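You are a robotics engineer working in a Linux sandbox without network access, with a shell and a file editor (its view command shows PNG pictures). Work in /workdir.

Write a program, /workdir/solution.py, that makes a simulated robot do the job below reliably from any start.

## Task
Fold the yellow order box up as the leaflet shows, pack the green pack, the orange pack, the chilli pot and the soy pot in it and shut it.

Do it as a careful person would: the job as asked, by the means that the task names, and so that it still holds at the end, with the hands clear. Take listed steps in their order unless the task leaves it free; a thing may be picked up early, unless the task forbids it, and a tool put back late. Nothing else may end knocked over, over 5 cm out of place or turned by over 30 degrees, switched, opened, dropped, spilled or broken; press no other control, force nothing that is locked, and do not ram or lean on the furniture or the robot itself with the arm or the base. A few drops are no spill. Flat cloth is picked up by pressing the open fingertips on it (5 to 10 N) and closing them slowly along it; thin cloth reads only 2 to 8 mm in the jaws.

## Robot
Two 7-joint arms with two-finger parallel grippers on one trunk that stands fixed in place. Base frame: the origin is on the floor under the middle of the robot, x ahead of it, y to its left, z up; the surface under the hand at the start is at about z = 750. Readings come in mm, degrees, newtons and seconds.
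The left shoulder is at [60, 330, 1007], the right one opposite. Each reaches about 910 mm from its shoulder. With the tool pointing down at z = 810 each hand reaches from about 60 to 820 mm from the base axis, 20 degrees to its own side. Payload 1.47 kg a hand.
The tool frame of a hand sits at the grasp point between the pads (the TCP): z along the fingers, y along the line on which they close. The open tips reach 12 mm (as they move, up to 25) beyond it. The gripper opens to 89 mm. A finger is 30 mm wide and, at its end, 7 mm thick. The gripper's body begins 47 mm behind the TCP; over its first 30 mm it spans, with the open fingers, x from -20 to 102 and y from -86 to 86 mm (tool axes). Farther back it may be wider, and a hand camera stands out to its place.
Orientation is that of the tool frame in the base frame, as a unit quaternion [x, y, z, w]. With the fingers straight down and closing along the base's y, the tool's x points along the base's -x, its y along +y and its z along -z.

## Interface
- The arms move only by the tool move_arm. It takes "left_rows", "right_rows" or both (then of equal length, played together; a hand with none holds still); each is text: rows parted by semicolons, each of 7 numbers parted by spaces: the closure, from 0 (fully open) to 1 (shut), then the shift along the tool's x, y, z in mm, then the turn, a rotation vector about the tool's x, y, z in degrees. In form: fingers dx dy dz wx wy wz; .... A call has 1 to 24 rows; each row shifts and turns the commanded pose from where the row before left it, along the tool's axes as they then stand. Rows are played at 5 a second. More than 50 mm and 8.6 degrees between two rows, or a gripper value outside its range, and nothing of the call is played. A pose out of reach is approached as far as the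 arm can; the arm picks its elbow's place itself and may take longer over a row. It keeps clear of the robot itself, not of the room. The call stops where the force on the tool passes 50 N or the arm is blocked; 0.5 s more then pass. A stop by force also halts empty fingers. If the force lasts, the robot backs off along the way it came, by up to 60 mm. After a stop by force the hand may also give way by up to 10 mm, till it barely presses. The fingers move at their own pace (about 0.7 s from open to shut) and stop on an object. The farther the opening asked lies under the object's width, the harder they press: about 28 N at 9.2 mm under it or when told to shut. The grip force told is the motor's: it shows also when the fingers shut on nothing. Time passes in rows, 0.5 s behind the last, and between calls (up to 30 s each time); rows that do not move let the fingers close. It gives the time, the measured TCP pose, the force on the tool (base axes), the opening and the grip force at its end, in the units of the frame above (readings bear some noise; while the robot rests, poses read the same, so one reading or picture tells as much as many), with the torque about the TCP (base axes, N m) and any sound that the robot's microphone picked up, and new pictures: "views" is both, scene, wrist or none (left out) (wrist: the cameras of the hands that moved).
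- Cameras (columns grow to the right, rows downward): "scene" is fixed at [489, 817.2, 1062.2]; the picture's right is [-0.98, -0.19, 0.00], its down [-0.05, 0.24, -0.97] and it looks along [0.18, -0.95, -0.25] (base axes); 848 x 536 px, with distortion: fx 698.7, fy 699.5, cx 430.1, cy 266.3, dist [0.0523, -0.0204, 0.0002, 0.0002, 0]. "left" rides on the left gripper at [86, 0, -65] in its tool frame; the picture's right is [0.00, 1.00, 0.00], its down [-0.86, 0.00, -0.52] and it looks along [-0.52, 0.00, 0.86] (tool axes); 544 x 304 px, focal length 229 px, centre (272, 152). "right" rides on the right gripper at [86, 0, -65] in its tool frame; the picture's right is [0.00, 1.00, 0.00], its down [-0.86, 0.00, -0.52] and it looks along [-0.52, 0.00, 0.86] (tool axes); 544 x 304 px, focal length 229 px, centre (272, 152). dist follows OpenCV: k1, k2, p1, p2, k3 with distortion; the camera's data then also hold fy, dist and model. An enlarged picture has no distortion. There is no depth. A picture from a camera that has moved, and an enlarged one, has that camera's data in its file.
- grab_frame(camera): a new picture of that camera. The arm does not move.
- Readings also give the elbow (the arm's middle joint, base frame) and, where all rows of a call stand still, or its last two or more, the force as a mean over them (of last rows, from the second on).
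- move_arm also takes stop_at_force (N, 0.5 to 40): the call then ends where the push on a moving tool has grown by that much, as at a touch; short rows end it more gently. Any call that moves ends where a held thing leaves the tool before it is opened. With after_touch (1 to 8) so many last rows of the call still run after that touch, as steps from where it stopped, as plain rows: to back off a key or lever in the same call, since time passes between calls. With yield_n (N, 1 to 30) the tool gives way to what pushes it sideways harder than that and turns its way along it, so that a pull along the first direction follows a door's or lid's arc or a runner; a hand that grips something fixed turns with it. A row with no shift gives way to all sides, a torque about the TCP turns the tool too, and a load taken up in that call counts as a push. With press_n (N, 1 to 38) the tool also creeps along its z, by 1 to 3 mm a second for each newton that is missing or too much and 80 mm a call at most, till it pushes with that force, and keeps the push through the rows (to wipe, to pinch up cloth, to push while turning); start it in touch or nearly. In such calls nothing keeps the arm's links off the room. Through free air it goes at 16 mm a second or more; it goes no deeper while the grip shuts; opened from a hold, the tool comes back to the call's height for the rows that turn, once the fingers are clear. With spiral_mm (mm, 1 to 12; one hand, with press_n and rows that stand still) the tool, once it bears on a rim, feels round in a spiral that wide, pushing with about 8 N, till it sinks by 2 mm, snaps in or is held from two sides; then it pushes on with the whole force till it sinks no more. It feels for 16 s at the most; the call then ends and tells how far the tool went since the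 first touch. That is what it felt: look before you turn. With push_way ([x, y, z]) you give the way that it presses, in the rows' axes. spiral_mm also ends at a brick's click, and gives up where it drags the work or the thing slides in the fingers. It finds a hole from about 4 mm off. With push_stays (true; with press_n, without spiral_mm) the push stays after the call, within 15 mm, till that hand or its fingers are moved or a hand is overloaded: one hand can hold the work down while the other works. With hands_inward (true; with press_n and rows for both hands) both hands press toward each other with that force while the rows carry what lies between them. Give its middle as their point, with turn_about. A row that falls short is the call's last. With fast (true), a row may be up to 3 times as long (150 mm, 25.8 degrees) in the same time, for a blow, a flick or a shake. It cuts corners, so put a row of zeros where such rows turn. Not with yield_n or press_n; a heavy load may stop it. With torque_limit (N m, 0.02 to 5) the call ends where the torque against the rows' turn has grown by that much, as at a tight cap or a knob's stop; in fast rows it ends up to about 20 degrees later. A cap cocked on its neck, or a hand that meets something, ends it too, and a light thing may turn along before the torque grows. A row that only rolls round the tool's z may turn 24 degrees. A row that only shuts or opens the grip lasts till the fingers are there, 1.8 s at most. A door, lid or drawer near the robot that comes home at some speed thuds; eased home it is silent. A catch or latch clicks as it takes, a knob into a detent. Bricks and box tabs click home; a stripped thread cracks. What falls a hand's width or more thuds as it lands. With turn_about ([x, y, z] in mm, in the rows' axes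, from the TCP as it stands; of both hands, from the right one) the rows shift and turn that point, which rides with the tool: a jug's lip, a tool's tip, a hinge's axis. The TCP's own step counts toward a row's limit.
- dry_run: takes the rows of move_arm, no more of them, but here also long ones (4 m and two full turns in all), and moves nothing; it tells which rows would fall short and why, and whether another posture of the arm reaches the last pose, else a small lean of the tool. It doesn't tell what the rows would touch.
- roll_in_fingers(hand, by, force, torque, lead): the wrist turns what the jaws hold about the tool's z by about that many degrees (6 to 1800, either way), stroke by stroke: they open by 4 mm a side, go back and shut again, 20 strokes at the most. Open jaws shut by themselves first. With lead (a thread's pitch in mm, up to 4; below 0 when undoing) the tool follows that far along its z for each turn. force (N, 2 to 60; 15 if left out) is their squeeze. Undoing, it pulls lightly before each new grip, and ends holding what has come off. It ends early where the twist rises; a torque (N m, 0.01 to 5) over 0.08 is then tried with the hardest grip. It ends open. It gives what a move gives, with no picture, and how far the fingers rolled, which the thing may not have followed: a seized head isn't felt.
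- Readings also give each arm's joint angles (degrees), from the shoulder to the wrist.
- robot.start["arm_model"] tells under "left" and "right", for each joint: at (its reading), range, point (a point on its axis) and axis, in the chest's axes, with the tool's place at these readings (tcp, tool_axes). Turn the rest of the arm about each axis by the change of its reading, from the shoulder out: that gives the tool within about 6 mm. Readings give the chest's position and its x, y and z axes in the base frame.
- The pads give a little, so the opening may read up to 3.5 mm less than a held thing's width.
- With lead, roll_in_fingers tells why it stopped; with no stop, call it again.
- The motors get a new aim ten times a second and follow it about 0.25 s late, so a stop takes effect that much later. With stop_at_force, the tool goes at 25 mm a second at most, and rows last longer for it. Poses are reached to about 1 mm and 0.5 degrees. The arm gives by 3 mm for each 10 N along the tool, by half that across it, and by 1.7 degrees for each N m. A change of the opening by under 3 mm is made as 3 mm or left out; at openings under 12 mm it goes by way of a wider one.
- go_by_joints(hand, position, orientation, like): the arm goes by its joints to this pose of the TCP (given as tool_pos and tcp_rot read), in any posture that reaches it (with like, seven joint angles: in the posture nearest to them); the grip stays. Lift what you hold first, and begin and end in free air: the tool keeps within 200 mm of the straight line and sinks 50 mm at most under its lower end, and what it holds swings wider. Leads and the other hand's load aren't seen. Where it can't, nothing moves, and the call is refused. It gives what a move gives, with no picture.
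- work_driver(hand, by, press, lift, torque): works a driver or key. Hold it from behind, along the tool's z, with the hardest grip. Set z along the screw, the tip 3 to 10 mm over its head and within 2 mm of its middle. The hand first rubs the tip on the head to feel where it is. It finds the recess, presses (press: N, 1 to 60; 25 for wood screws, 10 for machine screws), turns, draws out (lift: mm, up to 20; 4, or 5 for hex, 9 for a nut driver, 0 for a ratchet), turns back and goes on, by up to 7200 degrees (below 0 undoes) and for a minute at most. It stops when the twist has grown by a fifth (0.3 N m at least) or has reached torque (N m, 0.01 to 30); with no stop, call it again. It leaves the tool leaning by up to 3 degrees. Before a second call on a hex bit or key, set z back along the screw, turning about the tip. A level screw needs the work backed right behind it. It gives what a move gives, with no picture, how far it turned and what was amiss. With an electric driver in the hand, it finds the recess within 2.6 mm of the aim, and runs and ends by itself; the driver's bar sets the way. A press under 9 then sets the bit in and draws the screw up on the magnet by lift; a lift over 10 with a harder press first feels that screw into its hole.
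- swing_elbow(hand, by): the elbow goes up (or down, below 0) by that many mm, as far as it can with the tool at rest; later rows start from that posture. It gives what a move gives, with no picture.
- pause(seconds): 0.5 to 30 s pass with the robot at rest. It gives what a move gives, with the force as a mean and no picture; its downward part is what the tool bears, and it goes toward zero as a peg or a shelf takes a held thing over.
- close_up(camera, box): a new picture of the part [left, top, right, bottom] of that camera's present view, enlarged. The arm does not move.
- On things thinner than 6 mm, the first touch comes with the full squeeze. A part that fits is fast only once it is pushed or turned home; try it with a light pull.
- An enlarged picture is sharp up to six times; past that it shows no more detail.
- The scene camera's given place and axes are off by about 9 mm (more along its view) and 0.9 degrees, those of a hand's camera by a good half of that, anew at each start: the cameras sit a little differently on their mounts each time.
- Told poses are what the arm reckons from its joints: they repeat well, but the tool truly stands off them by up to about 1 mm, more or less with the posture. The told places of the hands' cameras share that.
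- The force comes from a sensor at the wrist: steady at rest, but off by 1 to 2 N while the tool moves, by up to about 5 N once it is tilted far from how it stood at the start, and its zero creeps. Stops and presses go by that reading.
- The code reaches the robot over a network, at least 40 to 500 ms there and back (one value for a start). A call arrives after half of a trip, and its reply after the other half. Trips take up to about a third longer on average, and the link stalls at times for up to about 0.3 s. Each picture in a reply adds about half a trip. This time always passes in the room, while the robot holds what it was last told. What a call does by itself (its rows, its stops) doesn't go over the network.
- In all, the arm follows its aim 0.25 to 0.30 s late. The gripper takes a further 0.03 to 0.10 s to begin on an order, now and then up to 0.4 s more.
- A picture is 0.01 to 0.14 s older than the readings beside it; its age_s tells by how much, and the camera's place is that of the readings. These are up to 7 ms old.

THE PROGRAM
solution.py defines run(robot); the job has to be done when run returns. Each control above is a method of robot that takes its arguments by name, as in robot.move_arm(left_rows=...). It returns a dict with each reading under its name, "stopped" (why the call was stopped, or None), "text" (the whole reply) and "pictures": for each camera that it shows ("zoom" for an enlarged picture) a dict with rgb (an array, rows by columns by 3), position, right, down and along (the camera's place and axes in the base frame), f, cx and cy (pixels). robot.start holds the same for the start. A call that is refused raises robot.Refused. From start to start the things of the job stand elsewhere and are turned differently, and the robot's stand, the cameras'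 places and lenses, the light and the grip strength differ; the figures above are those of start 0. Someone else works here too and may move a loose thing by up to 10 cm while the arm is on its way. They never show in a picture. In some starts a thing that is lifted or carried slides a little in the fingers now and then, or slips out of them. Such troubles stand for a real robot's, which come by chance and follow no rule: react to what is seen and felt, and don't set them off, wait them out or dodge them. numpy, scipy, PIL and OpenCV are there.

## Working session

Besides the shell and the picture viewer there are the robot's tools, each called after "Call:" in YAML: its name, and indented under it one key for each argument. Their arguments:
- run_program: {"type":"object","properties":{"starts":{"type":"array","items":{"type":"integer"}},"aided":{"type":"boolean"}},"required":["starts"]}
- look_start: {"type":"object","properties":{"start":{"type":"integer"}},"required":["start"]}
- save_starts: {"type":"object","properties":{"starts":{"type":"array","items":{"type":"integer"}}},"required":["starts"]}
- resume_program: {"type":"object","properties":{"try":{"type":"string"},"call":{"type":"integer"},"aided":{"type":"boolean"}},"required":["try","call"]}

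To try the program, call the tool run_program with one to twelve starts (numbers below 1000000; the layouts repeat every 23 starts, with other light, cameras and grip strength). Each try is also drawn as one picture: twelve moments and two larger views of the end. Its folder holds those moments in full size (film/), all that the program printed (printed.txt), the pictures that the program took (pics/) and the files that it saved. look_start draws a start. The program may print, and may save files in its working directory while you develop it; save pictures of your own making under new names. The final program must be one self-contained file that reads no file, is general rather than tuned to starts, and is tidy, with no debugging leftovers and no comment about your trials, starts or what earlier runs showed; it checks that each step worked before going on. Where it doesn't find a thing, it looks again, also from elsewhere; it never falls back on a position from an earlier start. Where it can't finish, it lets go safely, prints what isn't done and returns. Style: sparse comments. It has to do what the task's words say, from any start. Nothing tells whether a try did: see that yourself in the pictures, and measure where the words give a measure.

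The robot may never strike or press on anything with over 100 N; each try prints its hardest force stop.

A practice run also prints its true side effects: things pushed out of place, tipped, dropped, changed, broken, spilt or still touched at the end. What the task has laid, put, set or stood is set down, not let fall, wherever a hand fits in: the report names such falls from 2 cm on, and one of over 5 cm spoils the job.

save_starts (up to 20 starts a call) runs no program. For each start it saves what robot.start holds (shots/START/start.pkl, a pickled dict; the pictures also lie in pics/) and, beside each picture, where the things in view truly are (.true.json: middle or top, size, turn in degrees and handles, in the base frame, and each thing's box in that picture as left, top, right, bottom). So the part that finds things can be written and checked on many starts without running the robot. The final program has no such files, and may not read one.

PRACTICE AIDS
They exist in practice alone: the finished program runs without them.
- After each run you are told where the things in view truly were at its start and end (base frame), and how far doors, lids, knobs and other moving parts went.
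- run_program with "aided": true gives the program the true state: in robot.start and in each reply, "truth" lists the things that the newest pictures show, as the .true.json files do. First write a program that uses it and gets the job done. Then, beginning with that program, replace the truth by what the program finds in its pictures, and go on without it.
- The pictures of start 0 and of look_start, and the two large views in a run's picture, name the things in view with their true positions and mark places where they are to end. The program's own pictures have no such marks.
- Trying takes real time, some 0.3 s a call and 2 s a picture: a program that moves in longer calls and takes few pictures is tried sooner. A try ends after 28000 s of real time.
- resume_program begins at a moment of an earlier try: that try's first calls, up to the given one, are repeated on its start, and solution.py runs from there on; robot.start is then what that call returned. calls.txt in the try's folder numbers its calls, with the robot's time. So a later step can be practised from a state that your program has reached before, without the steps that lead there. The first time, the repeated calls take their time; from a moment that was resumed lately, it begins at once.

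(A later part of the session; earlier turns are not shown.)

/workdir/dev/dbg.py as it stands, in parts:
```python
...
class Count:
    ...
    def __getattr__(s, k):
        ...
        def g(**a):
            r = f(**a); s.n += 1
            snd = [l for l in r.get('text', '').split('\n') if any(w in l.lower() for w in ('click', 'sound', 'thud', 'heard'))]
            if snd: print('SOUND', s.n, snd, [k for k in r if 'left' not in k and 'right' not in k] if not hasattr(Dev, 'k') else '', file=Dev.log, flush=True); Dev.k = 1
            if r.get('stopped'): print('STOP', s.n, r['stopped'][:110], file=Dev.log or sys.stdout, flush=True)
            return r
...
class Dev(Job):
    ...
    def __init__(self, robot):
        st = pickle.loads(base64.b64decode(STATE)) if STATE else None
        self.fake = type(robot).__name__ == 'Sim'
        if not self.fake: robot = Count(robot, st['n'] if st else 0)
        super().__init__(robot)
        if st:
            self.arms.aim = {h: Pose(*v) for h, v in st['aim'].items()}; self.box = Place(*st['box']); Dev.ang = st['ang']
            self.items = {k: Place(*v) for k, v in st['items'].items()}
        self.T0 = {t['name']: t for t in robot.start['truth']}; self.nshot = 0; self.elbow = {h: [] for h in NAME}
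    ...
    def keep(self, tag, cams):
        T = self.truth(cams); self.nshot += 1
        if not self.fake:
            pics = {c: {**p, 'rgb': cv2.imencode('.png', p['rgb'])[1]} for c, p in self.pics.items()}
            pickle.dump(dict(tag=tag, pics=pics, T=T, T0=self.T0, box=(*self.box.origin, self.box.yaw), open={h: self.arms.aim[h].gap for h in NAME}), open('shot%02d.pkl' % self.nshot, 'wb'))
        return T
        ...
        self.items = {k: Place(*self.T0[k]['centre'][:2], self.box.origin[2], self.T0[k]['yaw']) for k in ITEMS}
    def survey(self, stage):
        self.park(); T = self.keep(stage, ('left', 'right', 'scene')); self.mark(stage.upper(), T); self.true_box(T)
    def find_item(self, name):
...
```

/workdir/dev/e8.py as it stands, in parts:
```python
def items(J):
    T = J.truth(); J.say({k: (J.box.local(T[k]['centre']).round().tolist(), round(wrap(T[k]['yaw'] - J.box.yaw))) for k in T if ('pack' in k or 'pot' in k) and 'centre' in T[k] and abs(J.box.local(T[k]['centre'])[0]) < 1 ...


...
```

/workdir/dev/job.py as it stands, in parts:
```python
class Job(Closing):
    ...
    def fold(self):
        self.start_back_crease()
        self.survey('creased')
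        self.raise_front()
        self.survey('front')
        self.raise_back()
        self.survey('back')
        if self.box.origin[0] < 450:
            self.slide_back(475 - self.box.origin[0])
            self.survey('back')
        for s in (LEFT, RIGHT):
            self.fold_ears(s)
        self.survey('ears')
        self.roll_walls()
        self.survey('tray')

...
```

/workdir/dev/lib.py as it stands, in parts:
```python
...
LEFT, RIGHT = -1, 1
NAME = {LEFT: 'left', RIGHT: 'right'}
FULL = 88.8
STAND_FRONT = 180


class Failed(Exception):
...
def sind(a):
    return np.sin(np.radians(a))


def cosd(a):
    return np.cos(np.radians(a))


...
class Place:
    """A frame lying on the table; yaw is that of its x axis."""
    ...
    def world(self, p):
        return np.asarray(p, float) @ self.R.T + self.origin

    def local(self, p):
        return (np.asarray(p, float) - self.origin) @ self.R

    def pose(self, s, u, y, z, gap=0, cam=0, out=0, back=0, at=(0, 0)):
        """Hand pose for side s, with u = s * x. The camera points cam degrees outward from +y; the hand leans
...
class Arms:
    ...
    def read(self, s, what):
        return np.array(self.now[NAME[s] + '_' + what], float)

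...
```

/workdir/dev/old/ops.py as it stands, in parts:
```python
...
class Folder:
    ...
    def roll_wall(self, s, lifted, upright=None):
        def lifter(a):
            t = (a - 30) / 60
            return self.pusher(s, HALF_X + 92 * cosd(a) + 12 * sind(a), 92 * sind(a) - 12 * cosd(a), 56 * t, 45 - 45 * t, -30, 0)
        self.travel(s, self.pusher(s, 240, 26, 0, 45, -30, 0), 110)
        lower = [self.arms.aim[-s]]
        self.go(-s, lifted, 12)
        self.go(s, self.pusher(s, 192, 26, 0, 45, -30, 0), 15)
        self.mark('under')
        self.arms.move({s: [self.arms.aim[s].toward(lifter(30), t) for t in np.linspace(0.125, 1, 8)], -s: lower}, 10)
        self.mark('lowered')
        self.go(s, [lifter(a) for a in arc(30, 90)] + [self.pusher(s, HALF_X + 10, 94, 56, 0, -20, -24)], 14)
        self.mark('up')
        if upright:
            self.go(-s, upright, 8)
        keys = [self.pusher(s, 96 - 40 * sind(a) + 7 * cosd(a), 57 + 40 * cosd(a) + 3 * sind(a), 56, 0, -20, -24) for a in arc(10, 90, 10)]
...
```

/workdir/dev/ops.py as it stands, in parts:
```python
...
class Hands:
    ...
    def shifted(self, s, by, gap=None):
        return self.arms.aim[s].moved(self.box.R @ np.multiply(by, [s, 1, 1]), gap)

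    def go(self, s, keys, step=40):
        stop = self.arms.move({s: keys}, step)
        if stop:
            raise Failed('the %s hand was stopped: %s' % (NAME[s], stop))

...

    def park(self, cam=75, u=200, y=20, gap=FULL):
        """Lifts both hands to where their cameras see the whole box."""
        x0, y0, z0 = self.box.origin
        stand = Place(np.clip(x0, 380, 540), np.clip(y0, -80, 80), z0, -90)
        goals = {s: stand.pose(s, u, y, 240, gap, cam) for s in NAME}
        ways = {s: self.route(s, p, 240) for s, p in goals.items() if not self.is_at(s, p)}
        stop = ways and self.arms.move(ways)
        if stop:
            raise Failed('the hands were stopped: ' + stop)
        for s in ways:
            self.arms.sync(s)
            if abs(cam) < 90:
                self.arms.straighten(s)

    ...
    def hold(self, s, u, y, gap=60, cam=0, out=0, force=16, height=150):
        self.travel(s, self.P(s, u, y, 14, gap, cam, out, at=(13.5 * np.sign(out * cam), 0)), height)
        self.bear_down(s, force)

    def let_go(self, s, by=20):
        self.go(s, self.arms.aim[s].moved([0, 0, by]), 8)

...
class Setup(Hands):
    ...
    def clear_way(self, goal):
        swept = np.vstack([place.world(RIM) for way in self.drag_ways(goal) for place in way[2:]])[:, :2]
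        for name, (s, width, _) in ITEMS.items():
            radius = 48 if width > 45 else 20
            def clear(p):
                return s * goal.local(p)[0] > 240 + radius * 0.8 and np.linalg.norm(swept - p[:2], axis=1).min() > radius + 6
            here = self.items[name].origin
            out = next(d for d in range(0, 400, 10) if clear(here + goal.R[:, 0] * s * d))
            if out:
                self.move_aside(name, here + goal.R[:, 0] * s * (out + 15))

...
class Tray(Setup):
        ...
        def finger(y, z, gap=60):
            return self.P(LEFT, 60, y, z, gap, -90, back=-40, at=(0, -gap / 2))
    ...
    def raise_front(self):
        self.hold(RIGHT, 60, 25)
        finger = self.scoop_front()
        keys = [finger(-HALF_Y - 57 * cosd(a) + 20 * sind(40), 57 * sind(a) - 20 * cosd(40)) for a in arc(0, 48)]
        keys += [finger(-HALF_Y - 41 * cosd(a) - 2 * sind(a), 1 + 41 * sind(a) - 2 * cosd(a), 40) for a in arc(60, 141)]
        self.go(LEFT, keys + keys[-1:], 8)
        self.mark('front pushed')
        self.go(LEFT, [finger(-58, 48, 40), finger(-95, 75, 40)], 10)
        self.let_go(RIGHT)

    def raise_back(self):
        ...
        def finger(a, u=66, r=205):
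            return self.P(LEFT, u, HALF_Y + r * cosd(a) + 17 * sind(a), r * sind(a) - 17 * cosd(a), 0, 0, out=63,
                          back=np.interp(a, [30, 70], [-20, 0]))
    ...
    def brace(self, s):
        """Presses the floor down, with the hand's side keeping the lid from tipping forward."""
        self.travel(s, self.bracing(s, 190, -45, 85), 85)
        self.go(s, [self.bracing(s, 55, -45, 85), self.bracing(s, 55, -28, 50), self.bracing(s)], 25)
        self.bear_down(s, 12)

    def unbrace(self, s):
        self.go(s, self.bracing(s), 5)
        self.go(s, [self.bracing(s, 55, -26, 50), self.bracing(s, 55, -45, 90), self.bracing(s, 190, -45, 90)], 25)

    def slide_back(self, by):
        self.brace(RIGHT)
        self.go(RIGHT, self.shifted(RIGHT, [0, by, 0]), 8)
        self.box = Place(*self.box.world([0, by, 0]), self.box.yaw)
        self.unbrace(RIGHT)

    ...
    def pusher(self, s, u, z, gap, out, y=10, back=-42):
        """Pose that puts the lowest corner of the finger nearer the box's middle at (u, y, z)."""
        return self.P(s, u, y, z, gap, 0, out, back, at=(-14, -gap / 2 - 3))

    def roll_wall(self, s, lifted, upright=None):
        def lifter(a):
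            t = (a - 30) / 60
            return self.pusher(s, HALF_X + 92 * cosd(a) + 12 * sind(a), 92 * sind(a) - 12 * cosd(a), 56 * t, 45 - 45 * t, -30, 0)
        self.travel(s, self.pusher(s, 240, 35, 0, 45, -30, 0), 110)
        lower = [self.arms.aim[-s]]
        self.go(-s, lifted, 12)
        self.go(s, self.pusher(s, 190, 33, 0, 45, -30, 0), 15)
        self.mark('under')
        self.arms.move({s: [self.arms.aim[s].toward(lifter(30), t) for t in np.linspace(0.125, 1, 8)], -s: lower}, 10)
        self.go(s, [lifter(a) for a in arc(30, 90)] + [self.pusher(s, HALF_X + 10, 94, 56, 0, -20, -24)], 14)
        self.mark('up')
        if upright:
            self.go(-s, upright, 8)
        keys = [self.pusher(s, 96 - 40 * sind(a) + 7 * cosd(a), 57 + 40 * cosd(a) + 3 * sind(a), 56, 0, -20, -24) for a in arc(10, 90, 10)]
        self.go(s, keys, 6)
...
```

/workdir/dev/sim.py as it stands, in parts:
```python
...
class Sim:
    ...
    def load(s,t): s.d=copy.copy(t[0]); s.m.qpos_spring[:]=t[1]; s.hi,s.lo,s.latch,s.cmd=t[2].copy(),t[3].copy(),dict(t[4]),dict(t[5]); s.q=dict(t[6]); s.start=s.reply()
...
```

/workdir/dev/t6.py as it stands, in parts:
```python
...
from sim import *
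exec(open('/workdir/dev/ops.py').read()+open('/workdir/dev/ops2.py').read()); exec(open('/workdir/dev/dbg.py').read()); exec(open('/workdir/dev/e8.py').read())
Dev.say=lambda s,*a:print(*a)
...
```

```bash
cd /workdir && ls -l --time-style=full-iso runs/033_*/calls.txt runs/033_*/shot01.pkl runs/033_*/log.txt| awk '{print $7,$9}'; python3 - <<'E'
s=open('dev/ops.py').read()
s=s.replace("self.pusher(s, 240, 35, 0, 45, -30, 0)","self.pusher(s, 240, 26, 0, 45, -30, 0)").replace("self.pusher(s, 190, 33, 0, 45, -30, 0)","self.pusher(s, 192, 26, 0, 45, -30, 0)")
s=s.replace('''            radius = 48 if width > 45 else 20
            def clear(p):
                return s * goal.local(p)[0] > 240 + radius * 0.8 and np.linalg.norm(swept - p[:2], axis=1).min() > radius + 6
            here = self.items[name].origin
''','''            here, skew = self.items[name].origin, self.items[name].yaw - goal.yaw
            radius, side = (49, 25 * abs(cosd(skew)) + 42 * abs(sind(skew))) if width > 45 else (20, 20)
            def clear(p):
                u, y, _ = goal.local(p)
                ahead = y - radius - max(0, WORK_X - goal.origin[0])
                return (s * u - side > (310 if ahead < 95 else 275)
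                        and np.linalg.norm(swept - p[:2], axis=1).min() > radius + 6)
''')
s=s.replace("def park(self, cam=75, u=200, y=20, gap=FULL):","def park(self, cam=75, u=200, y=20, gap=FULL, hands=NAME):").replace("stand.pose(s, u, y, 240, gap, cam) for s in NAME}","stand.pose(s, u, y, 240, gap, cam) for s in hands}")
s=s.replace('''        self.go(LEFT, [finger(-58, 48, 40), finger(-95, 75, 40)], 10)
        self.let_go(RIGHT)
''','''        self.go(LEFT, [finger(-58, 48, 40), finger(-95, 75, 40)], 10)
''')
s=s.replace('''        self.brace(RIGHT)
        self.go(RIGHT, self.shifted(RIGHT, [0, by, 0]), 8)
        self.box = Place(*self.box.world([0, by, 0]), self.box.yaw)
        self.unbrace(RIGHT)''','''        self.hold(RIGHT, 0, -10, 60, 0, force=9)
        self.go(RIGHT, self.shifted(RIGHT, [0, by, 0]), 8)
        self.box = Place(*self.box.world([0, by, 0]), self.box.yaw)
        self.let_go(RIGHT)''') if 0 else s
open('dev/ops.py','w').write(s)
s=open('dev/lib.py').read()
s=s.replace("STAND_FRONT = 180\n","STAND_FRONT = 180\nWORK_X = 485\n")
open('dev/lib.py','w').write(s)
s=open('dev/job.py').read()
s=s.replace("        self.survey('front')\n","        self.survey('front', [LEFT])\n        self.let_go(RIGHT)\n")
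s=s.replace('''        if self.box.origin[0] < 450:
            self.slide_back(475 - self.box.origin[0])''','''        while self.box.origin[0] < WORK_X - 25:
            self.slide_back(WORK_X - self.box.origin[0])''')
open('dev/job.py','w').write(s)
s=open('dev/dbg.py').read()
s=s.replace('''    def survey(self, stage):
        self.park(); T = self.keep(stage, ('left', 'right', 'scene'))''','''    def survey(self, stage, hands=NAME):
        self.park(hands=hands); T = self.keep(stage, ('left', 'right'))''')
s=s.replace("open={h: self.arms.aim[h].gap for h in NAME})","open={h: self.arms.aim[h].gap for h in NAME}, now={k: v for k, v in self.arms.now.items() if k[:4] in ('left', 'righ')}, ang=Dev.ang)")
s=s.replace("if r.get('stopped'): print('STOP', s.n, r['stopped'][:110], file=Dev.log or sys.stdout, flush=True)","if r.get('stopped') and 'as much as' not in r['stopped']: print('STOP', s.n, r['stopped'][:70], file=Dev.log, flush=True)\n            for l in r.get('text', '').split('\\n'):\n                if any(w in l for w in ('short', 'reach', 'limit ')): print('NOTE', s.n, l[:200], file=Dev.log, flush=True)")
s=s.replace("        if not self.fake: robot = Count(","        if not self.fake: Dev.log = open('log.txt', 'w'); robot = Count(")
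open('dev/dbg.py','w').write(s)
E
```

```text
00:00:00.000000000 runs/033_start0/calls.txt
08:30:40.329090566 runs/033_start0/log.txt
08:25:39.348510914 runs/033_start0/shot01.pkl
00:00:00.000000000 runs/033_start19/calls.txt
08:30:32.073090264 runs/033_start19/log.txt
08:25:33.745345008 runs/033_start19/shot01.pkl
00:00:00.000000000 runs/033_start9/calls.txt
08:32:41.829095007 runs/033_start9/log.txt
08:25:39.558546981 runs/033_start9/shot01.pkl
```

```bash
cd /workdir && ./mk dev/lib.py dev/ops.py dev/job.py dev/dbg.py
```

```text
(no output)
```

Call:
run_program:
  starts: [0,9,19,21]
  aided: true

```text
start 0: the program ran to its end; ended at 886 s after 361 calls; force stops 0; side effects: none; picture: runs/034_start0/film.png
truly, at the start (base frame, mm): yellow order box middle [614.0, -117.0, 751.0], turned 16.0 degrees; green pack middle [527.0, 298.0, 764.0], turned -103.0 degrees; yellow order box inside top [613.0, -113.0, 752.0], turned 16.0 degrees; orange pack middle [521.0, -351.0, 764.0], turned -71.0 degrees; chilli pot middle [666.0, 297.0, 764.0], turned -119.0 degrees; soy pot middle [667.0, -305.0, 764.0], turned -76.0 degrees; yellow order box left inner wall middle [434.0, -170.0, 751.0], turned to 0.0 degrees (shut 90.0, open 0.0); yellow order box left wall top middle [463.0, -161.0, 751.0], turned to 0.0 degrees (shut 90.0, open 0.0); yellow order box left outer wall middle [493.0, -153.0, 751.0], turned to -0.0 degrees (shut 90.0, open 0.0); yellow order box left front ear middle [522.0, -233.0, 751.0], turned to -0.0 degrees (shut 90.0, open 0.0); yellow order box left back ear middle [474.0, -69.0, 751.0], turned to 0.0 degrees (shut 90.0, open 0.0); yellow order box front wall middle [639.0, -200.0, 751.0], turned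 to 0.0 degrees (shut 90.0, open 0.0); yellow order box left lid wing middle [458.0, 20.0, 751.0], turned to 0.0 degrees (shut 90.0, open 0.0); yellow order box back wall middle [590.0, -33.0, 751.0], turned to -0.0 degrees (shut 90.0, open 0.0); yellow order box tuck flap middle [542.0, 129.0, 751.0], turned to -0.0 degrees (shut 90.0, open 0.0); yellow order box lid middle [566.0, 49.0, 751.0], turned to 0.0 degrees (shut 90.0, open 0.0)
truly, at the end (base frame, mm): yellow order box left wall top middle [498.0, 70.0, 808.0], turned to 94.7 degrees (shut 90.0, open 0.0); yellow order box right wall top middle [484.0, -122.0, 808.0], turned to 92.2 degrees (shut 90.0, open 0.0); yellow order box left outer wall middle [498.0, 72.0, 780.0], turned to 89.6 degrees (shut 90.0, open 0.0); yellow order box left lid wing middle [496.0, 59.0, 785.0], turned to 103.2 degrees (shut 90.0, open 0.0); yellow order box right outer wall middle [484.0, -125.0, 780.0], turned to 89.5 degrees (shut 90.0, open 0.0); yellow order box right lid wing middle [483.0, -114.0, 785.0], turned to 96.4 degrees (shut 90.0, open 0.0); yellow order box left inner wall middle [498.0, 67.0, 780.0], turned to 85.4 degrees (shut 90.0, open 0.0); yellow order box right inner wall middle [484.0, -119.0, 780.0], turned to 87.1 degrees (shut 90.0, open 0.0); yellow order box lid middle [491.0, -26.0, 806.0], turned to 91.0 degrees (shut 90.0, open 0.0); yellow order box back wall middle [549.0, -31.0, 780.0], turned to 91.0 degrees (shut 90.0, open 0.0); yellow order box front wall middle [432.0, -22.0, 779.0], turned to 89.3 degrees (shut 90.0, open 0.0); yellow order box tuck flap middle [434.0, -22.0, 778.0], turned to 88.5 degrees (shut 90.0, open 0.0)
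truly, parts that move: yellow order box left inner wall turns from 90 (shut) to 0 (open) degrees: 0 at the start, 0 to 103.9 on the way, 85.4 at the end; yellow order box left wall top turns from 90 (shut) to 0 (open) degrees: 0 at the start, 0 to 103.1 on the way, 94.7 at the end; yellow order box left outer wall turns from 90 (shut) to 0 (open) degrees: -0 at the start, -0 to 90.4 on the way, 89.6 at the end; yellow order box left front ear turns from 90 (shut) to 0 (open) degrees: -0 at the start, -0 to 163.6 on the way, 89.5 at the end; yellow order box left back ear turns from 90 (shut) to 0 (open) degrees: 0 at the start, -73.9 to 156.8 on the way, 89.6 at the end; yellow order box front wall turns from 90 (shut) to 0 (open) degrees: 0 at the start, 0 to 134.3 on the way, 89.3 at the end; yellow order box left lid wing turns from 90 (shut) to 0 (open) degrees: 0 at the start, -0.2 to 172 on the way, 103.2 at the end; yellow order box back wall turns from 90 (shut) to 0 (open) degrees: -0 at the start, -0 to 164.2 on the way, 91 at the end

start 9: the program ran to its end; ended at 933 s after 373 calls; force stops 0; side effects: none; picture: runs/034_start9/film.png
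truly, at the start (base frame, mm): yellow order box middle [375.0, -196.0, 751.0], turned -118.0 degrees; green pack middle [404.0, 162.0, 764.0], turned -102.0 degrees; yellow order box inside top [379.0, -198.0, 752.0], turned -118.0 degrees; orange pack middle [409.0, -417.0, 764.0], turned -61.0 degrees; chilli pot middle [517.0, 186.0, 764.0], turned -85.0 degrees; soy pot middle [545.0, -458.0, 764.0], turned -103.0 degrees; yellow order box left inner wall middle [464.0, -30.0, 751.0], turned to 0.0 degrees (shut 90.0, open 0.0); yellow order box left wall top middle [449.0, -57.0, 751.0], turned to 0.0 degrees (shut 90.0, open 0.0); yellow order box left outer wall middle [435.0, -84.0, 751.0], turned to -0.0 degrees (shut 90.0, open 0.0); yellow order box left front ear middle [357.0, -48.0, 751.0], turned to -0.0 degrees (shut 90.0, open 0.0); yellow order box left back ear middle [508.0, -129.0, 751.0], turned to 0.0 degrees (shut 90.0, open 0.0); yellow order box right lid wing middle [477.0, -376.0, 751.0], turned to 0.0 degrees (shut 90.0, open 0.0); yellow order box right back ear middle [393.0, -343.0, 751.0], turned to 0.0 degrees (shut 90.0, open 0.0); yellow order box left lid wing middle [582.0, -180.0, 751.0], turned to 0.0 degrees (shut 90.0, open 0.0); yellow order box front wall middle [299.0, -155.0, 751.0], turned to 0.0 degrees (shut 90.0, open 0.0); yellow order box right inner wall middle [287.0, -362.0, 751.0], turned to 0.0 degrees (shut 90.0, open 0.0)
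truly, at the end (base frame, mm): yellow order box right wall top middle [479.0, -118.0, 808.0], turned to 89.9 degrees (shut 90.0, open 0.0); yellow order box left wall top middle [481.0, 74.0, 808.0], turned to 89.5 degrees (shut 90.0, open 0.0); yellow order box right outer wall middle [479.0, -120.0, 780.0], turned to 89.5 degrees (shut 90.0, open 0.0); yellow order box left outer wall middle [481.0, 77.0, 780.0], turned to 89.5 degrees (shut 90.0, open 0.0); yellow order box right lid wing middle [478.0, -110.0, 785.0], turned to 96.2 degrees (shut 90.0, open 0.0); yellow order box left lid wing middle [480.0, 64.0, 785.0], turned to 101.7 degrees (shut 90.0, open 0.0); yellow order box right inner wall middle [479.0, -115.0, 780.0], turned to 89.4 degrees (shut 90.0, open 0.0); yellow order box left inner wall middle [481.0, 71.0, 780.0], turned to 89.8 degrees (shut 90.0, open 0.0); yellow order box lid middle [480.0, -22.0, 806.0], turned to 91.2 degrees (shut 90.0, open 0.0); yellow order box back wall middle [538.0, -23.0, 780.0], turned to 90.8 degrees (shut 90.0, open 0.0); yellow order box front wall middle [421.0, -21.0, 779.0], turned to 89.3 degrees (shut 90.0, open 0.0); box leaflet middle [810.0, -126.0, 883.0], turned -91.0 degrees
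truly, parts that move: yellow order box left inner wall turns from 90 (shut) to 0 (open) degrees: 0 at the start, 0 to 104.4 on the way, 89.8 at the end; yellow order box left wall top turns from 90 (shut) to 0 (open) degrees: 0 at the start, 0 to 92 on the way, 89.5 at the end; yellow order box left outer wall turns from 90 (shut) to 0 (open) degrees: -0 at the start, -0 to 90.4 on the way, 89.5 at the end; yellow order box left front ear turns from 90 (shut) to 0 (open) degrees: -0 at the start, -0 to 159.1 on the way, 89.5 at the end; yellow order box left back ear turns from 90 (shut) to 0 (open) degrees: 0 at the start, -50.2 to 147.4 on the way, 89.5 at the end; yellow order box right lid wing turns from 90 (shut) to 0 (open) degrees: 0 at the start, 0 to 172 on the way, 96.2 at the end; yellow order box right back ear turns from 90 (shut) to 0 (open) degrees: 0 at the start, -50.3 to 148.3 on the way, 89.5 at the end; yellow order box left lid wing turns from 90 (shut) to 0 (open) degrees: 0 at the start, 0 to 172 on the way, 101.7 at the end

start 19: the program ran to its end; ended at 307 s after 128 calls; force stops 0; side effects: order box right inner is still touched; picture: runs/034_start19/film.png
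truly, at the start (base frame, mm): yellow order box middle [620.0, -182.0, 751.0], turned -89.0 degrees; green pack middle [575.0, 209.0, 764.0], turned -76.0 degrees; yellow order box inside top [624.0, -182.0, 752.0], turned -89.0 degrees; orange pack middle [612.0, -455.0, 764.0], turned -99.0 degrees; chilli pot middle [718.0, 188.0, 764.0], turned -61.0 degrees; soy pot middle [729.0, -454.0, 764.0], turned -87.0 degrees; yellow order box right front ear middle [537.0, -306.0, 751.0], turned to -0.0 degrees (shut 90.0, open 0.0); yellow order box right inner wall middle [624.0, -370.0, 751.0], turned to 0.0 degrees (shut 90.0, open 0.0); yellow order box right wall top middle [624.0, -340.0, 751.0], turned to 0.0 degrees (shut 90.0, open 0.0); yellow order box right outer wall middle [623.0, -309.0, 751.0], turned to -0.0 degrees (shut 90.0, open 0.0); yellow order box front wall middle [533.0, -184.0, 751.0], turned to 0.0 degrees (shut 90.0, open 0.0); yellow order box right back ear middle [708.0, -302.0, 751.0], turned to 0.0 degrees (shut 90.0, open 0.0); yellow order box back wall middle [707.0, -180.0, 751.0], turned to -0.0 degrees (shut 90.0, open 0.0); yellow order box left front ear middle [532.0, -63.0, 751.0], turned to -0.0 degrees (shut 90.0, open 0.0); yellow order box right lid wing middle [797.0, -289.0, 751.0], turned to 0.0 degrees (shut 90.0, open 0.0); yellow order box left outer wall middle [617.0, -55.0, 751.0], turned to -0.0 degrees (shut 90.0, open 0.0)
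truly, at the end (base frame, mm): yellow order box middle [537.0, -19.0, 751.0], turned -92.0 degrees; green pack middle [574.0, 345.0, 764.0], turned -77.0 degrees; yellow order box inside top [541.0, -19.0, 752.0], turned -92.0 degrees; orange pack middle [612.0, -455.0, 764.0], turned -99.0 degrees; chilli pot middle [717.0, 293.0, 764.0], turned -61.0 degrees; soy pot middle [729.0, -454.0, 764.0], turned -87.0 degrees; yellow order box right inner wall middle [533.0, -207.0, 751.0], turned to 0.1 degrees (shut 90.0, open 0.0); yellow order box right wall top middle [533.0, -177.0, 751.0], turned to -0.1 degrees (shut 90.0, open 0.0); yellow order box right outer wall middle [534.0, -146.0, 751.0], turned to -0.0 degrees (shut 90.0, open 0.0); yellow order box right front ear middle [466.0, -139.0, 776.0], turned to 0.0 degrees (shut 90.0, open 0.0); yellow order box right back ear middle [618.0, -143.0, 761.0], turned to 0.0 degrees (shut 90.0, open 0.0); yellow order box right lid wing middle [701.0, -135.0, 795.0], turned to 0.1 degrees (shut 90.0, open 0.0); yellow order box front wall middle [469.0, -17.0, 777.0], turned to 68.7 degrees (shut 90.0, open 0.0); yellow order box back wall middle [622.0, -21.0, 762.0], turned to 22.0 degrees (shut 90.0, open 0.0); yellow order box left lid wing middle [707.0, 88.0, 795.0], turned to 0.0 degrees (shut 90.0, open 0.0); yellow order box lid middle [702.0, -24.0, 794.0], turned to -0.1 degrees (shut 90.0, open 0.0)
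truly, parts that move: yellow order box right front ear turns from 90 (shut) to 0 (open) degrees: -0 at the start, -0 to -0 on the way, 0 at the end; yellow order box right inner wall turns from 90 (shut) to 0 (open) degrees: 0 at the start, -0.1 to 0.1 on the way, 0.1 at the end; yellow order box right wall top turns from 90 (shut) to 0 (open) degrees: 0 at the start, -0.2 to 0 on the way, -0.1 at the end; yellow order box right outer wall turns from 90 (shut) to 0 (open) degrees: -0 at the start, -0 to 0.5 on the way, -0 at the end; yellow order box front wall turns from 90 (shut) to 0 (open) degrees: 0 at the start, 0 to 131.9 on the way, 68.7 at the end; yellow order box right back ear turns from 90 (shut) to 0 (open) degrees: 0 at the start, 0 to 0 on the way, 0 at the end; yellow order box back wall turns from 90 (shut) to 0 (open) degrees: -0 at the start, -0 to 62 on the way, 22 at the end; yellow order box left front ear turns from 90 (shut) to 0 (open) degrees: -0 at the start, -0 to -0 on the way, 0 at the end

start 21: the program ran to its end; ended at 488 s after 221 calls; force stops 0; side effects: order box left side is still touched; order box left inner is still touched; picture: runs/034_start21/film.png
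truly, at the start (base frame, mm): yellow order box middle [439.0, 115.0, 751.0], turned -92.0 degrees; green pack middle [419.0, 393.0, 764.0], turned -101.0 degrees; yellow order box inside top [443.0, 115.0, 752.0], turned -92.0 degrees; orange pack middle [437.0, -202.0, 764.0], turned -70.0 degrees; chilli pot middle [557.0, 396.0, 764.0], turned -79.0 degrees; soy pot middle [549.0, -250.0, 764.0], turned -69.0 degrees; yellow order box right inner wall middle [432.0, -73.0, 751.0], turned to 0.0 degrees (shut 90.0, open 0.0); yellow order box right wall top middle [433.0, -43.0, 751.0], turned to 0.0 degrees (shut 90.0, open 0.0); yellow order box right outer wall middle [434.0, -12.0, 751.0], turned to -0.0 degrees (shut 90.0, open 0.0); yellow order box right back ear middle [520.0, -9.0, 751.0], turned to 0.0 degrees (shut 90.0, open 0.0); yellow order box right front ear middle [349.0, -4.0, 751.0], turned to -0.0 degrees (shut 90.0, open 0.0); yellow order box right lid wing middle [610.0, -2.0, 751.0], turned to 0.0 degrees (shut 90.0, open 0.0); yellow order box back wall middle [526.0, 112.0, 751.0], turned to -0.0 degrees (shut 90.0, open 0.0); yellow order box front wall middle [352.0, 118.0, 751.0], turned to 0.0 degrees (shut 90.0, open 0.0); yellow order box lid middle [611.0, 110.0, 751.0], turned to -0.0 degrees (shut 90.0, open 0.0); yellow order box tuck flap middle [694.0, 107.0, 751.0], turned to -0.0 degrees (shut 90.0, open 0.0)
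truly, at the end (base frame, mm): yellow order box middle [466.0, 65.0, 751.0], turned -87.0 degrees; green pack middle [419.0, 418.0, 764.0], turned -101.0 degrees; yellow order box inside top [470.0, 65.0, 752.0], turned -87.0 degrees; orange pack middle [436.0, -307.0, 764.0], turned -70.0 degrees; chilli pot middle [557.0, 396.0, 764.0], turned -79.0 degrees; soy pot middle [549.0, -295.0, 764.0], turned -70.0 degrees; yellow order box left wall top middle [460.0, 161.0, 808.0], turned to 87.4 degrees (shut 90.0, open 0.0); yellow order box left inner wall middle [461.0, 159.0, 780.0], turned to 93.1 degrees (shut 90.0, open 0.0); yellow order box left outer wall middle [460.0, 163.0, 780.0], turned to 89.7 degrees (shut 90.0, open 0.0); yellow order box left front ear middle [428.0, 159.0, 778.0], turned to 89.5 degrees (shut 90.0, open 0.0); yellow order box left back ear middle [494.0, 163.0, 779.0], turned to 89.5 degrees (shut 90.0, open 0.0); yellow order box left lid wing middle [523.0, 180.0, 867.0], turned to 0.7 degrees (shut 90.0, open 0.0); yellow order box front wall middle [407.0, 62.0, 779.0], turned to 90.1 degrees (shut 90.0, open 0.0); yellow order box back wall middle [525.0, 68.0, 780.0], turned to 87.2 degrees (shut 90.0, open 0.0); yellow order box right inner wall middle [476.0, -123.0, 753.0], turned to 0.5 degrees (shut 90.0, open 0.0); yellow order box lid middle [529.0, 68.0, 865.0], turned to 0.8 degrees (shut 90.0, open 0.0)
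truly, parts that move: yellow order box right inner wall turns from 90 (shut) to 0 (open) degrees: 0 at the start, -0.1 to 0.5 on the way, 0.5 at the end; yellow order box right wall top turns from 90 (shut) to 0 (open) degrees: 0 at the start, -0.3 to 0.7 on the way, 0.7 at the end; yellow order box right outer wall turns from 90 (shut) to 0 (open) degrees: -0 at the start, -0.1 to 1.2 on the way, 0.7 at the end; yellow order box right back ear turns from 90 (shut) to 0 (open) degrees: 0 at the start, -50.9 to 146.5 on the way, 75.6 at the end; yellow order box right front ear turns from 90 (shut) to 0 (open) degrees: -0 at the start, -0.1 to 158.9 on the way, 81.8 at the end; yellow order box right lid wing turns from 90 (shut) to 0 (open) degrees: 0 at the start, 0 to 0.1 on the way, 0.1 at the end; yellow order box back wall turns from 90 (shut) to 0 (open) degrees: -0 at the start, -0 to 160.6 on the way, 87.2 at the end; yellow order box front wall turns from 90 (shut) to 0 (open) degrees: 0 at the start, 0 to 135.6 on the way, 90.1 at the end
```

```bash
cd /workdir; sed 's/ | err.*J / J /; s/ tilt 0//; s/stopped in row/r/; s/: the held thing left the tool.*/ left/' runs/034_start0/log.txt | tail -n +14 | cut -c1-170; for r in 19 21; do echo == $r; sed 's/ | err.*J / J /; s/ tilt 0//' runs/034_start$r/log.txt | tail -$((r==19?5:12)) | cut -c1-300; done
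```

```text
STOP 87 r 3 (right hand) left
92 FLAT:  | box [-43  25   0] -91 J 2,0,70,93 -19,0,69,85 Ry -314 z 1293 1273 t 214
97 dragged:  | box [-5 14  0] -10 rF[1 1 6] J 2,0,70,93 -12,7,31,-71 Ry -257 z 1293 1263 t 229
STOP 98 r 3 (right hand) left
103 FLAT:  | box [-5 11  0] -10 J 2,0,68,93 -8,0,68,90 Ry -329 z 1303 1273 t 240
113 lifted: back=61 front=5 | box [ 0 32 51] -1 tilt 61 lF[ 1 -1  0] rF[ 1 -4 15] J 34,-62,26,4 -1,1,43,26 Ry -227 z 1271 1213 t 268
STOP 116 r 4 (right hand) left
124 CREASED:  | box [-1  2  0] -1 J 0,0,68,92 -7,0,67,90 Ry -326 z 1284 1232 t 291
133 front pushed: front=134 back=23 | box [-1  4  0] 0 lF[0 0 3] rF[ 1 -1 13] J 30,-95,30,36 -1,1,36,28 Ry -243 z 1273 1246 t 319
138 FRONT: front=70 | box [-1  4  0] 0 rF[ 1 -1 13] J 1,0,68,92 -1,1,36,28 Ry -239 z 1302 1246 t 330
STOP 139 r 3 (right hand) left
147 under lid:  | box [ 1 -2  0] 0 rF[ 0 -5 19] J 32,67,38,-54 -10,44,35,62 Ry -294 z 1123 1252 t 351
155 back pressed 20: Lbe=-74 back=164 Louter=3 Rbe=-76 | box [5 9 0] -3 lF[-8 -5 39] rF[ 3 -2 16] J 21,11,63,19 -10,45,35,61 Ry -291 z 1197 1273 t 367
STOP 158 r 4 (right hand) left
164 BACK: Rbe=-40 lid=10 Lbe=-38 | box [4 6 0] -2 J 17,0,68,92 -7,0,68,90 Ry -322 z 1142 1289 t 386
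171 ear pushed: Lbe=157 front=52 Louter=1 back=84 | box [-7  5  0] 3 rF[ 1  0 12] J 37,107,13,-14 2,27,25,96 Ry -326 z 1197 1264 t 409
STOP 174 r 9 (right hand) left
176 ear pushed: Lfe=164 front=54 Lbe=82 | box [ 9 11  0] -1 rF[ 4  3 11] J 36,66,30,27 2,28,24,95 Ry -259 z 1277 1264 t 421
STOP 178 r 3 (right hand) left
187 ear pushed: Rbe=154 Lfe=86 front=51 | box [8 5 0] -2 lF[-1 -1 14] J 31,0,24,117 14,108,23,-10 Ry -336 z 1251 1206 t 449
191 ear pushed: Rfe=159 Rbe=81 back=82 | box [8 5 0] -2 lF[-1 -1 14] J 31,0,24,117 13,71,36,22 Ry -326 z 1251 1285 t 459
STOP 193 r 4 (left hand) left
200 EARS: Rfe=83 | box [7 3 0] -1 J 34,0,68,92 18,0,68,88 Ry -323 z 1256 1297 t 474
207 gripped: front=57 back=91 | box [1 0 0] 0 rF[ 1 -1  3] J 40,15,75,-4 5,145,28,-30 Ry -316 z 1154 1290 t 495
211 under: front=44 | box [ 1 -2 43] 0 tilt 15 J 53,38,35,-36 4,134,35,-18 Ry -309 z 1245 1301 t 503
214 up: Linner=5 front=57 Ltop=5 Lfe=88 Louter=87 Lbe=89 | box [ 1 -1  0] 0 rF[1 0 3] J 41,-31,18,54 6,145,28,-30 Ry -287 z 1300 1291 t 509
218 150: Ltop=103 Linner=57 Lfe=90 Louter=90 front=90 | box [ 0 -1  0] 0 lF[0 1 2] J 35,-68,22,89 6,75,33,49 Ry -292 z 1272 1283 t 518
223 pressed 11: Linner=104 Ltop=74 | box [0 0 0] 0 lF[-1 -4 17] J 29,-113,29,131 6,75,33,49 Ry -290 z 1263 1283 t 526
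SOUND 224 ['heard: click, click'] ['stopped', 'text', 'clock', 'chest position', 'chest axes', 'heard', 'truth', 'pictures']
226 latched 2 after 1: Ltop=94 Linner=86 | box [0 0 0] 0 J 33,-66,21,87 6,74,33,49 Ry -291 z 1262 1282 t 534
233 under: Router=2 | box [-2  0 63] 0 tilt 1 lF[-3  0  0] rF[4 1 0] J 42,-41,23,65 -9,64,55,-54 Ry -341 z 1274 1269 t 550
236 up: Rinner=5 Rtop=6 Router=87 | box [1 0 0] 0 lF[0 1 1] J 32,-66,21,86 1,-33,17,54 Ry -320 z 1274 1304 t 556
239 150: Rtop=103 Rinner=56 Router=90 Rfe=90 Rbe=90 | box [1 0 0] 0 lF[-2 -2  5] rF[1 1 3] J 32,-66,21,86 0,-57,13,82 Ry -296 z 1274 1285 t 564
243 pressed 13: Rinner=96 Rtop=77 | box [2 0 0] 0 lF[3 2 0] rF[ 0 -5 18] J 32,-66,20,87 -7,-116,20,143 Ry -264 z 1274 1275 t 570
SOUND 244 ['heard: click, click'] 
246 latched 2 after 1: Rtop=92 Rinner=87 | box [1 0 0] 0 J 32,-66,20,86 -4,-56,12,81 Ry -283 z 1275 1273 t 578
253 TRAY: lid=6 | box [1 1 0] -1 J 19,0,68,93 -15,0,68,88 Ry -359 z 1298 1300 t 593
260 gripped 50.1 18.4:  | box [0 0 0] 0 J 6,-8,58,-8 -15,0,68,88 Ry -322 z 1244 1300 t 607
263 carried True: back=89 | box [0 0 0] 0 J 29,-38,31,-116 -15,0,68,88 Ry -322 z 1266 1300 t 619
273 gripped 50.1 18.1:  | box [0 0 0] 0 J 21,0,25,-171 -23,4,55,-27 Ry -301 z 1275 1245 t 641
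276 carried True:  | box [0 0 0] 0 J 21,0,25,-171 -10,-18,23,-127 Ry -256 z 1304 1280 t 652
290 gripped 39.2 4.0:  | box [0 0 0] 0 J 0,-17,60,-58 -25,-19,27,-156 Ry -368 z 1186 1261 t 685
293 carried True:  | box [0 0 0] 0 J 16,-30,32,-120 -25,-19,27,-156 Ry -368 z 1253 1302 t 696
302 gripped 39.2 4.0:  | box [0 0 0] 0 J 5,-4,26,-167 -39,16,60,-76 Ry -225 z 1263 1159 t 717
305 carried True:  | box [0 0 0] 0 J 5,-4,26,-167 -45,6,25,-139 Ry -199 z 1305 1271 t 728
319 PACKED:  | box [0 0 0] 0 {'g': [-45, 2, 16], 'o': [45, 2, 16], 'c': [0, 27, 16], 's': [0, -21, 16]} J 13,0,68,93 -7,0,68,87 Ry -459 z 1299 1249 t 765
328 wing pinched 6.7 27.5: Lwing=172 lid=1 | box [1 1 0] 0 lF[ 1 -1  1] rF[0 3 3] J 23,63,54,53 5,-1,63,-56 Ry -267 z 1176 1263 t 798
338 wing pinched 7.3 27.4: Rwing=172 tuck=72 | box [2 0 0] 0 J 23,63,54,54 -3,72,61,48 Ry -351 z 1250 1205 t 831
346 FLAPS: Rwing=96 Lwing=104 lid=9 | box [3 2 0] 0 J 23,0,69,94 3,0,68,88 Ry -341 z 1261 1277 t 847
351 tuck in: tuck=114 lid=55 | box [-1 -2  0] 0 lF[1 1 1] rF[-1 -1  4] J 23,0,69,94 19,-6,50,-47 Ry -278 z 1298 1270 t 862
353 lid 89: lid=87 tuck=93 | box [-1 -7  0] -1 rF[-1  1  3] J 23,0,69,94 19,-7,42,-44 Ry -274 z 1298 1276 t 867
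361 SHUT: lid=91 back=91 tuck=88 | box [-1 -7  0] -1 lF[1 0 1] J 23,0,69,94 8,0,68,87 Ry -318 z 1298 1276 t 886
== 19
115 front pushed: front=132 back=23 | box [-1  5  0] -1 lF[ 1 -4  6] rF[ 1 -1 14] J 22,-98,27,31 15,-12,41,36 Ry -274 z 1262 1224 t 277
120 FRONT: front=69 | box [-1  5  0] -1 rF[ 1 -1 14] J -3,0,70,91 15,-12,41,36 Ry -272 z 1290 1224 t 289
STOP 121 stopped in row 3 (right hand): the held thing left the tool; the comma
NOTE 126 left hand out of reach, approached as far as the arm can: row 11 (row 11: the arm is stretched; short by 10.0 mm and 5.0 degrees)
128 FAILED the left arm fell short by 225 mm:  | box [ 0 -3  0] 0 rF[ 1 -6 17] J 2,-1,76,29 7,35,34,70 Ry -319 z 1234 1230 t 306
== 21
STOP 183 stopped in row 4 (left hand): the held thing left the tool; the comman
190 EARS: Rfe=82 | box [0 1 0] 0 J 0,0,68,83 9,0,68,99 Ry -314 z 1284 1296 t 417
197 gripped: front=57 back=91 | box [-1  0  0] 0 J -4,41,86,-26 -116,16,-48,73 Ry -376 z 1215 1174 t 438
201 under: front=44 | box [ 0 -1 43] 0 tilt 16 lF[-2  0  0] J -3,59,55,-57 -108,8,-46,75 Ry -432 z 1278 1168 t 446
204 up: Linner=5 front=57 Ltop=6 Lfe=88 Louter=88 Lbe=89 | box [-1  0  0] 0 J 21,-17,13,39 -116,16,-48,73 Ry -374 z 1302 1174 t 452
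208 150: Ltop=60 Linner=99 Louter=90 Lfe=90 Lbe=91 front=90 | box [0 0 0] 0 lF[-1  1  3] rF[1 0 4] J 34,-71,13,91 -114,31,7,83 Ry -378 z 1294 1238 t 461
STOP 210 stopped in row 6 (left hand): the held thing left the tool; the comman
214 pressed 11: Linner=96 Ltop=83 | box [-1  0  0] 0 lF[-3 -5 20] rF[0 0 3] J 34,-122,27,141 -114,31,7,83 Ry -378 z 1285 1238 t 468
SOUND 215 ['heard: click, click'] ['stopped', 'text', 'clock', 'chest position', 'chest axes', 'heard', 'truth', 'pictures']
217 latched 2 after 1: Ltop=87 Linner=92 | box [-1  0  0] 0 rF[1 0 3] J 32,-70,11,89 -114,31,7,83 Ry -378 z 1286 1238 t 477
STOP 220 stopped in row 23 (right hand): the arm was blocked (forearm on someth
221 FAILED the right hand was stopped: stopped in row 23 (right hand): the arm was blocked (forearm on something outside); the commanded pose is now the measured one: back=87 | box [1 0 0] 0 J 32,-70,11,89 -81,7,39,4 Ry -420 z 1295 1273 t 488
```

```bash
cd /workdir && python3 - <<'E'
import pickle,glob,numpy as np
for r in ('0','9'):
  for f in sorted(glob.glob(f'runs/034_start{r}/shot*.pkl')):
    d=pickle.load(open(f,'rb')); n=d['now']
    if d['tag'] in('A','back','ears','tray','packed','flaps','shut') : print(f[-10:-4],d['tag'],np.round(n['left_joint angles']).astype(int),np.round(n['right_joint angles']).astype(int),np.round(d['box']).astype(int))
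E
sed 's/ | err.*J / J /; s/ tilt 0//; s/stopped in row/r/; s/: the held thing left the tool.*/ left/' runs/034_start9/log.txt | grep -A14 "under lid" | cut -c1-150; grep -h "back pressed" runs/034*/log.txt | cut -c1-120
```

```text
shot01 A [  18    2   18  106   -1   72 -129] [   2  -12   14  122    3   70 -151] [ 614 -117  750   16]
shot13 back [  0  -2  17 113   1  68  92] [ 22  -3  -8 114   0  68  90] [486 -12 750 -89]
shot14 ears [-16   0  34 112   1  68  92] [ -4  -2  18 113   1  69  89] [492 -16 750 -91]
shot15 tray [ -1   1  20 110   0  69  94] [ 28  -2 -15 113   0  69  88] [495 -23 750 -92]
shot20 packed [  5   1  13 110   0  69  94] [ 21  -2  -8 113   0  68  88] [496 -24 750 -93]
shot21 flaps [ -5   1  24 110  -1  69  94] [ 10  -1   3 112   0  69  88] [496 -24 750 -93]
shot22 shut [ -5   1  24 110  -1  69  94] [  4  -1   9 113   0  69  88] [498 -27 750 -93]
shot01 A [  69  -22  -17  130   -7   71 -109] [  55  -46  -20  145  -15   80 -122] [ 375 -196  750 -118]
shot12 back [ 21 -21   2 132   1  68  98] [ 12 -23   5 134   2  69  92] [336 -18 750 -92]
shot13 back [ 19  -1   0 113   0  68  94] [ 13  -4   0 115   0  68  88] [485 -24 750 -92]
shot14 back [ 19  -1   0 113   0  68  94] [ 14  -3   0 115   0  68  89] [485 -21 750 -89]
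shot15 ears [  7  -3  12 114   1  68  94] [  5  -5   9 116   1  68  89] [478 -19 750 -89]
shot16 tray [ 13  -2   6 114   0  68  94] [ 20  -4  -5 116   0  69  90] [478 -20 750 -89]
shot21 packed [ 18  -2   1 114   0  68  94] [ 15  -4  -1 116   0  68  89] [480 -20 750 -89]
shot22 flaps [  6  -2  13 113   0  69  94] [  5  -4   9 116   0  69  89] [480 -20 750 -89]
shot23 shut [  6  -2  13 113   0  69  94] [  0  -3  13 115   1  68  88] [486 -22 750 -91]
140 under lid:  | box [ 1 -4  0] 0 rF[-2 -8 29] J 7,98,52,-75 -9,53,24,61 Ry -341 z 1219 1295 t 346
147 back pressed 18: back=160 Lbe=-50 Rbe=-50 | box [ 1 -4  0] 0 lF[-6 -3 36] rF[-1 -7 29] J 18,25,51,12 -9,53,24,61 Ry -332 z 1263 1304 t 360
STOP 150 r 4 (right hand) left
156 BACK: Rbe=-31 Lbe=-31 | box [ 1 -5  0] 0 J 2,0,68,98 5,2,69,91 Ry -357 z 1231 1296 t 379
STOP 160 r 15 (right hand) left
STOP 162 r 4 (right hand) left
167 BACK: Lbe=-15 Rbe=-15 | box [ -2 -26   0] 3 J 0,0,68,94 0,0,68,88 Ry -370 z 1301 1259 t 405
STOP 172 r 4 (right hand) left
177 BACK: Lbe=-21 Rbe=-21 | box [-2 -7  0] 0 J 0,0,68,94 0,0,68,89 Ry -329 z 1301 1266 t 426
184 ear pushed: Lbe=147 front=56 back=80 | box [0 0 0] 0 rF[ 1 -3 12] J 12,115,21,-12 9,25,24,96 Ry -324 z 1217 1269 t 449
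188 ear pushed: Lfe=159 front=58 Lbe=78 | box [0 0 0] 0 rF[ 1 -3 11] J 13,75,33,24 9,25,24,96 Ry -271 z 1285 1269 t 460
STOP 190 r 4 (right hand) left
199 ear pushed: Rbe=148 Lfe=83 front=56 | box [1 0 0] 0 lF[-2 -3 14] J 17,16,23,109 21,105,23,-11 Ry -346 z 1261 1208 t 488
203 ear pushed: Rfe=159 back=77 Rbe=78 | box [1 0 0] 0 lF[-2 -3 14] J 17,16,23,109 19,69,37,21 Ry -322 z 1262 1288 t 499
STOP 205 r 4 (left hand) left
155 back pressed 20: Lbe=-74 back=164 Louter=3 Rbe=-76 | box [5 9 0] -3 tilt 0 lF[-8 -5 39] rF[ 3 -2 16] | err [23  9] J
136 back pressed 18: back=161 Lbe=-51 Rbe=-51 | box [0 0 0] 0 tilt 0 lF[-3 -5 35] rF[ 2 -3 18] | err [17  9] J 12,22,56,
147 back pressed 18: back=160 Lbe=-50 Rbe=-50 | box [ 1 -4  0] 0 tilt 0 lF[-6 -3 36] rF[-1 -7 29] | err [17  8] J 18,25,
```

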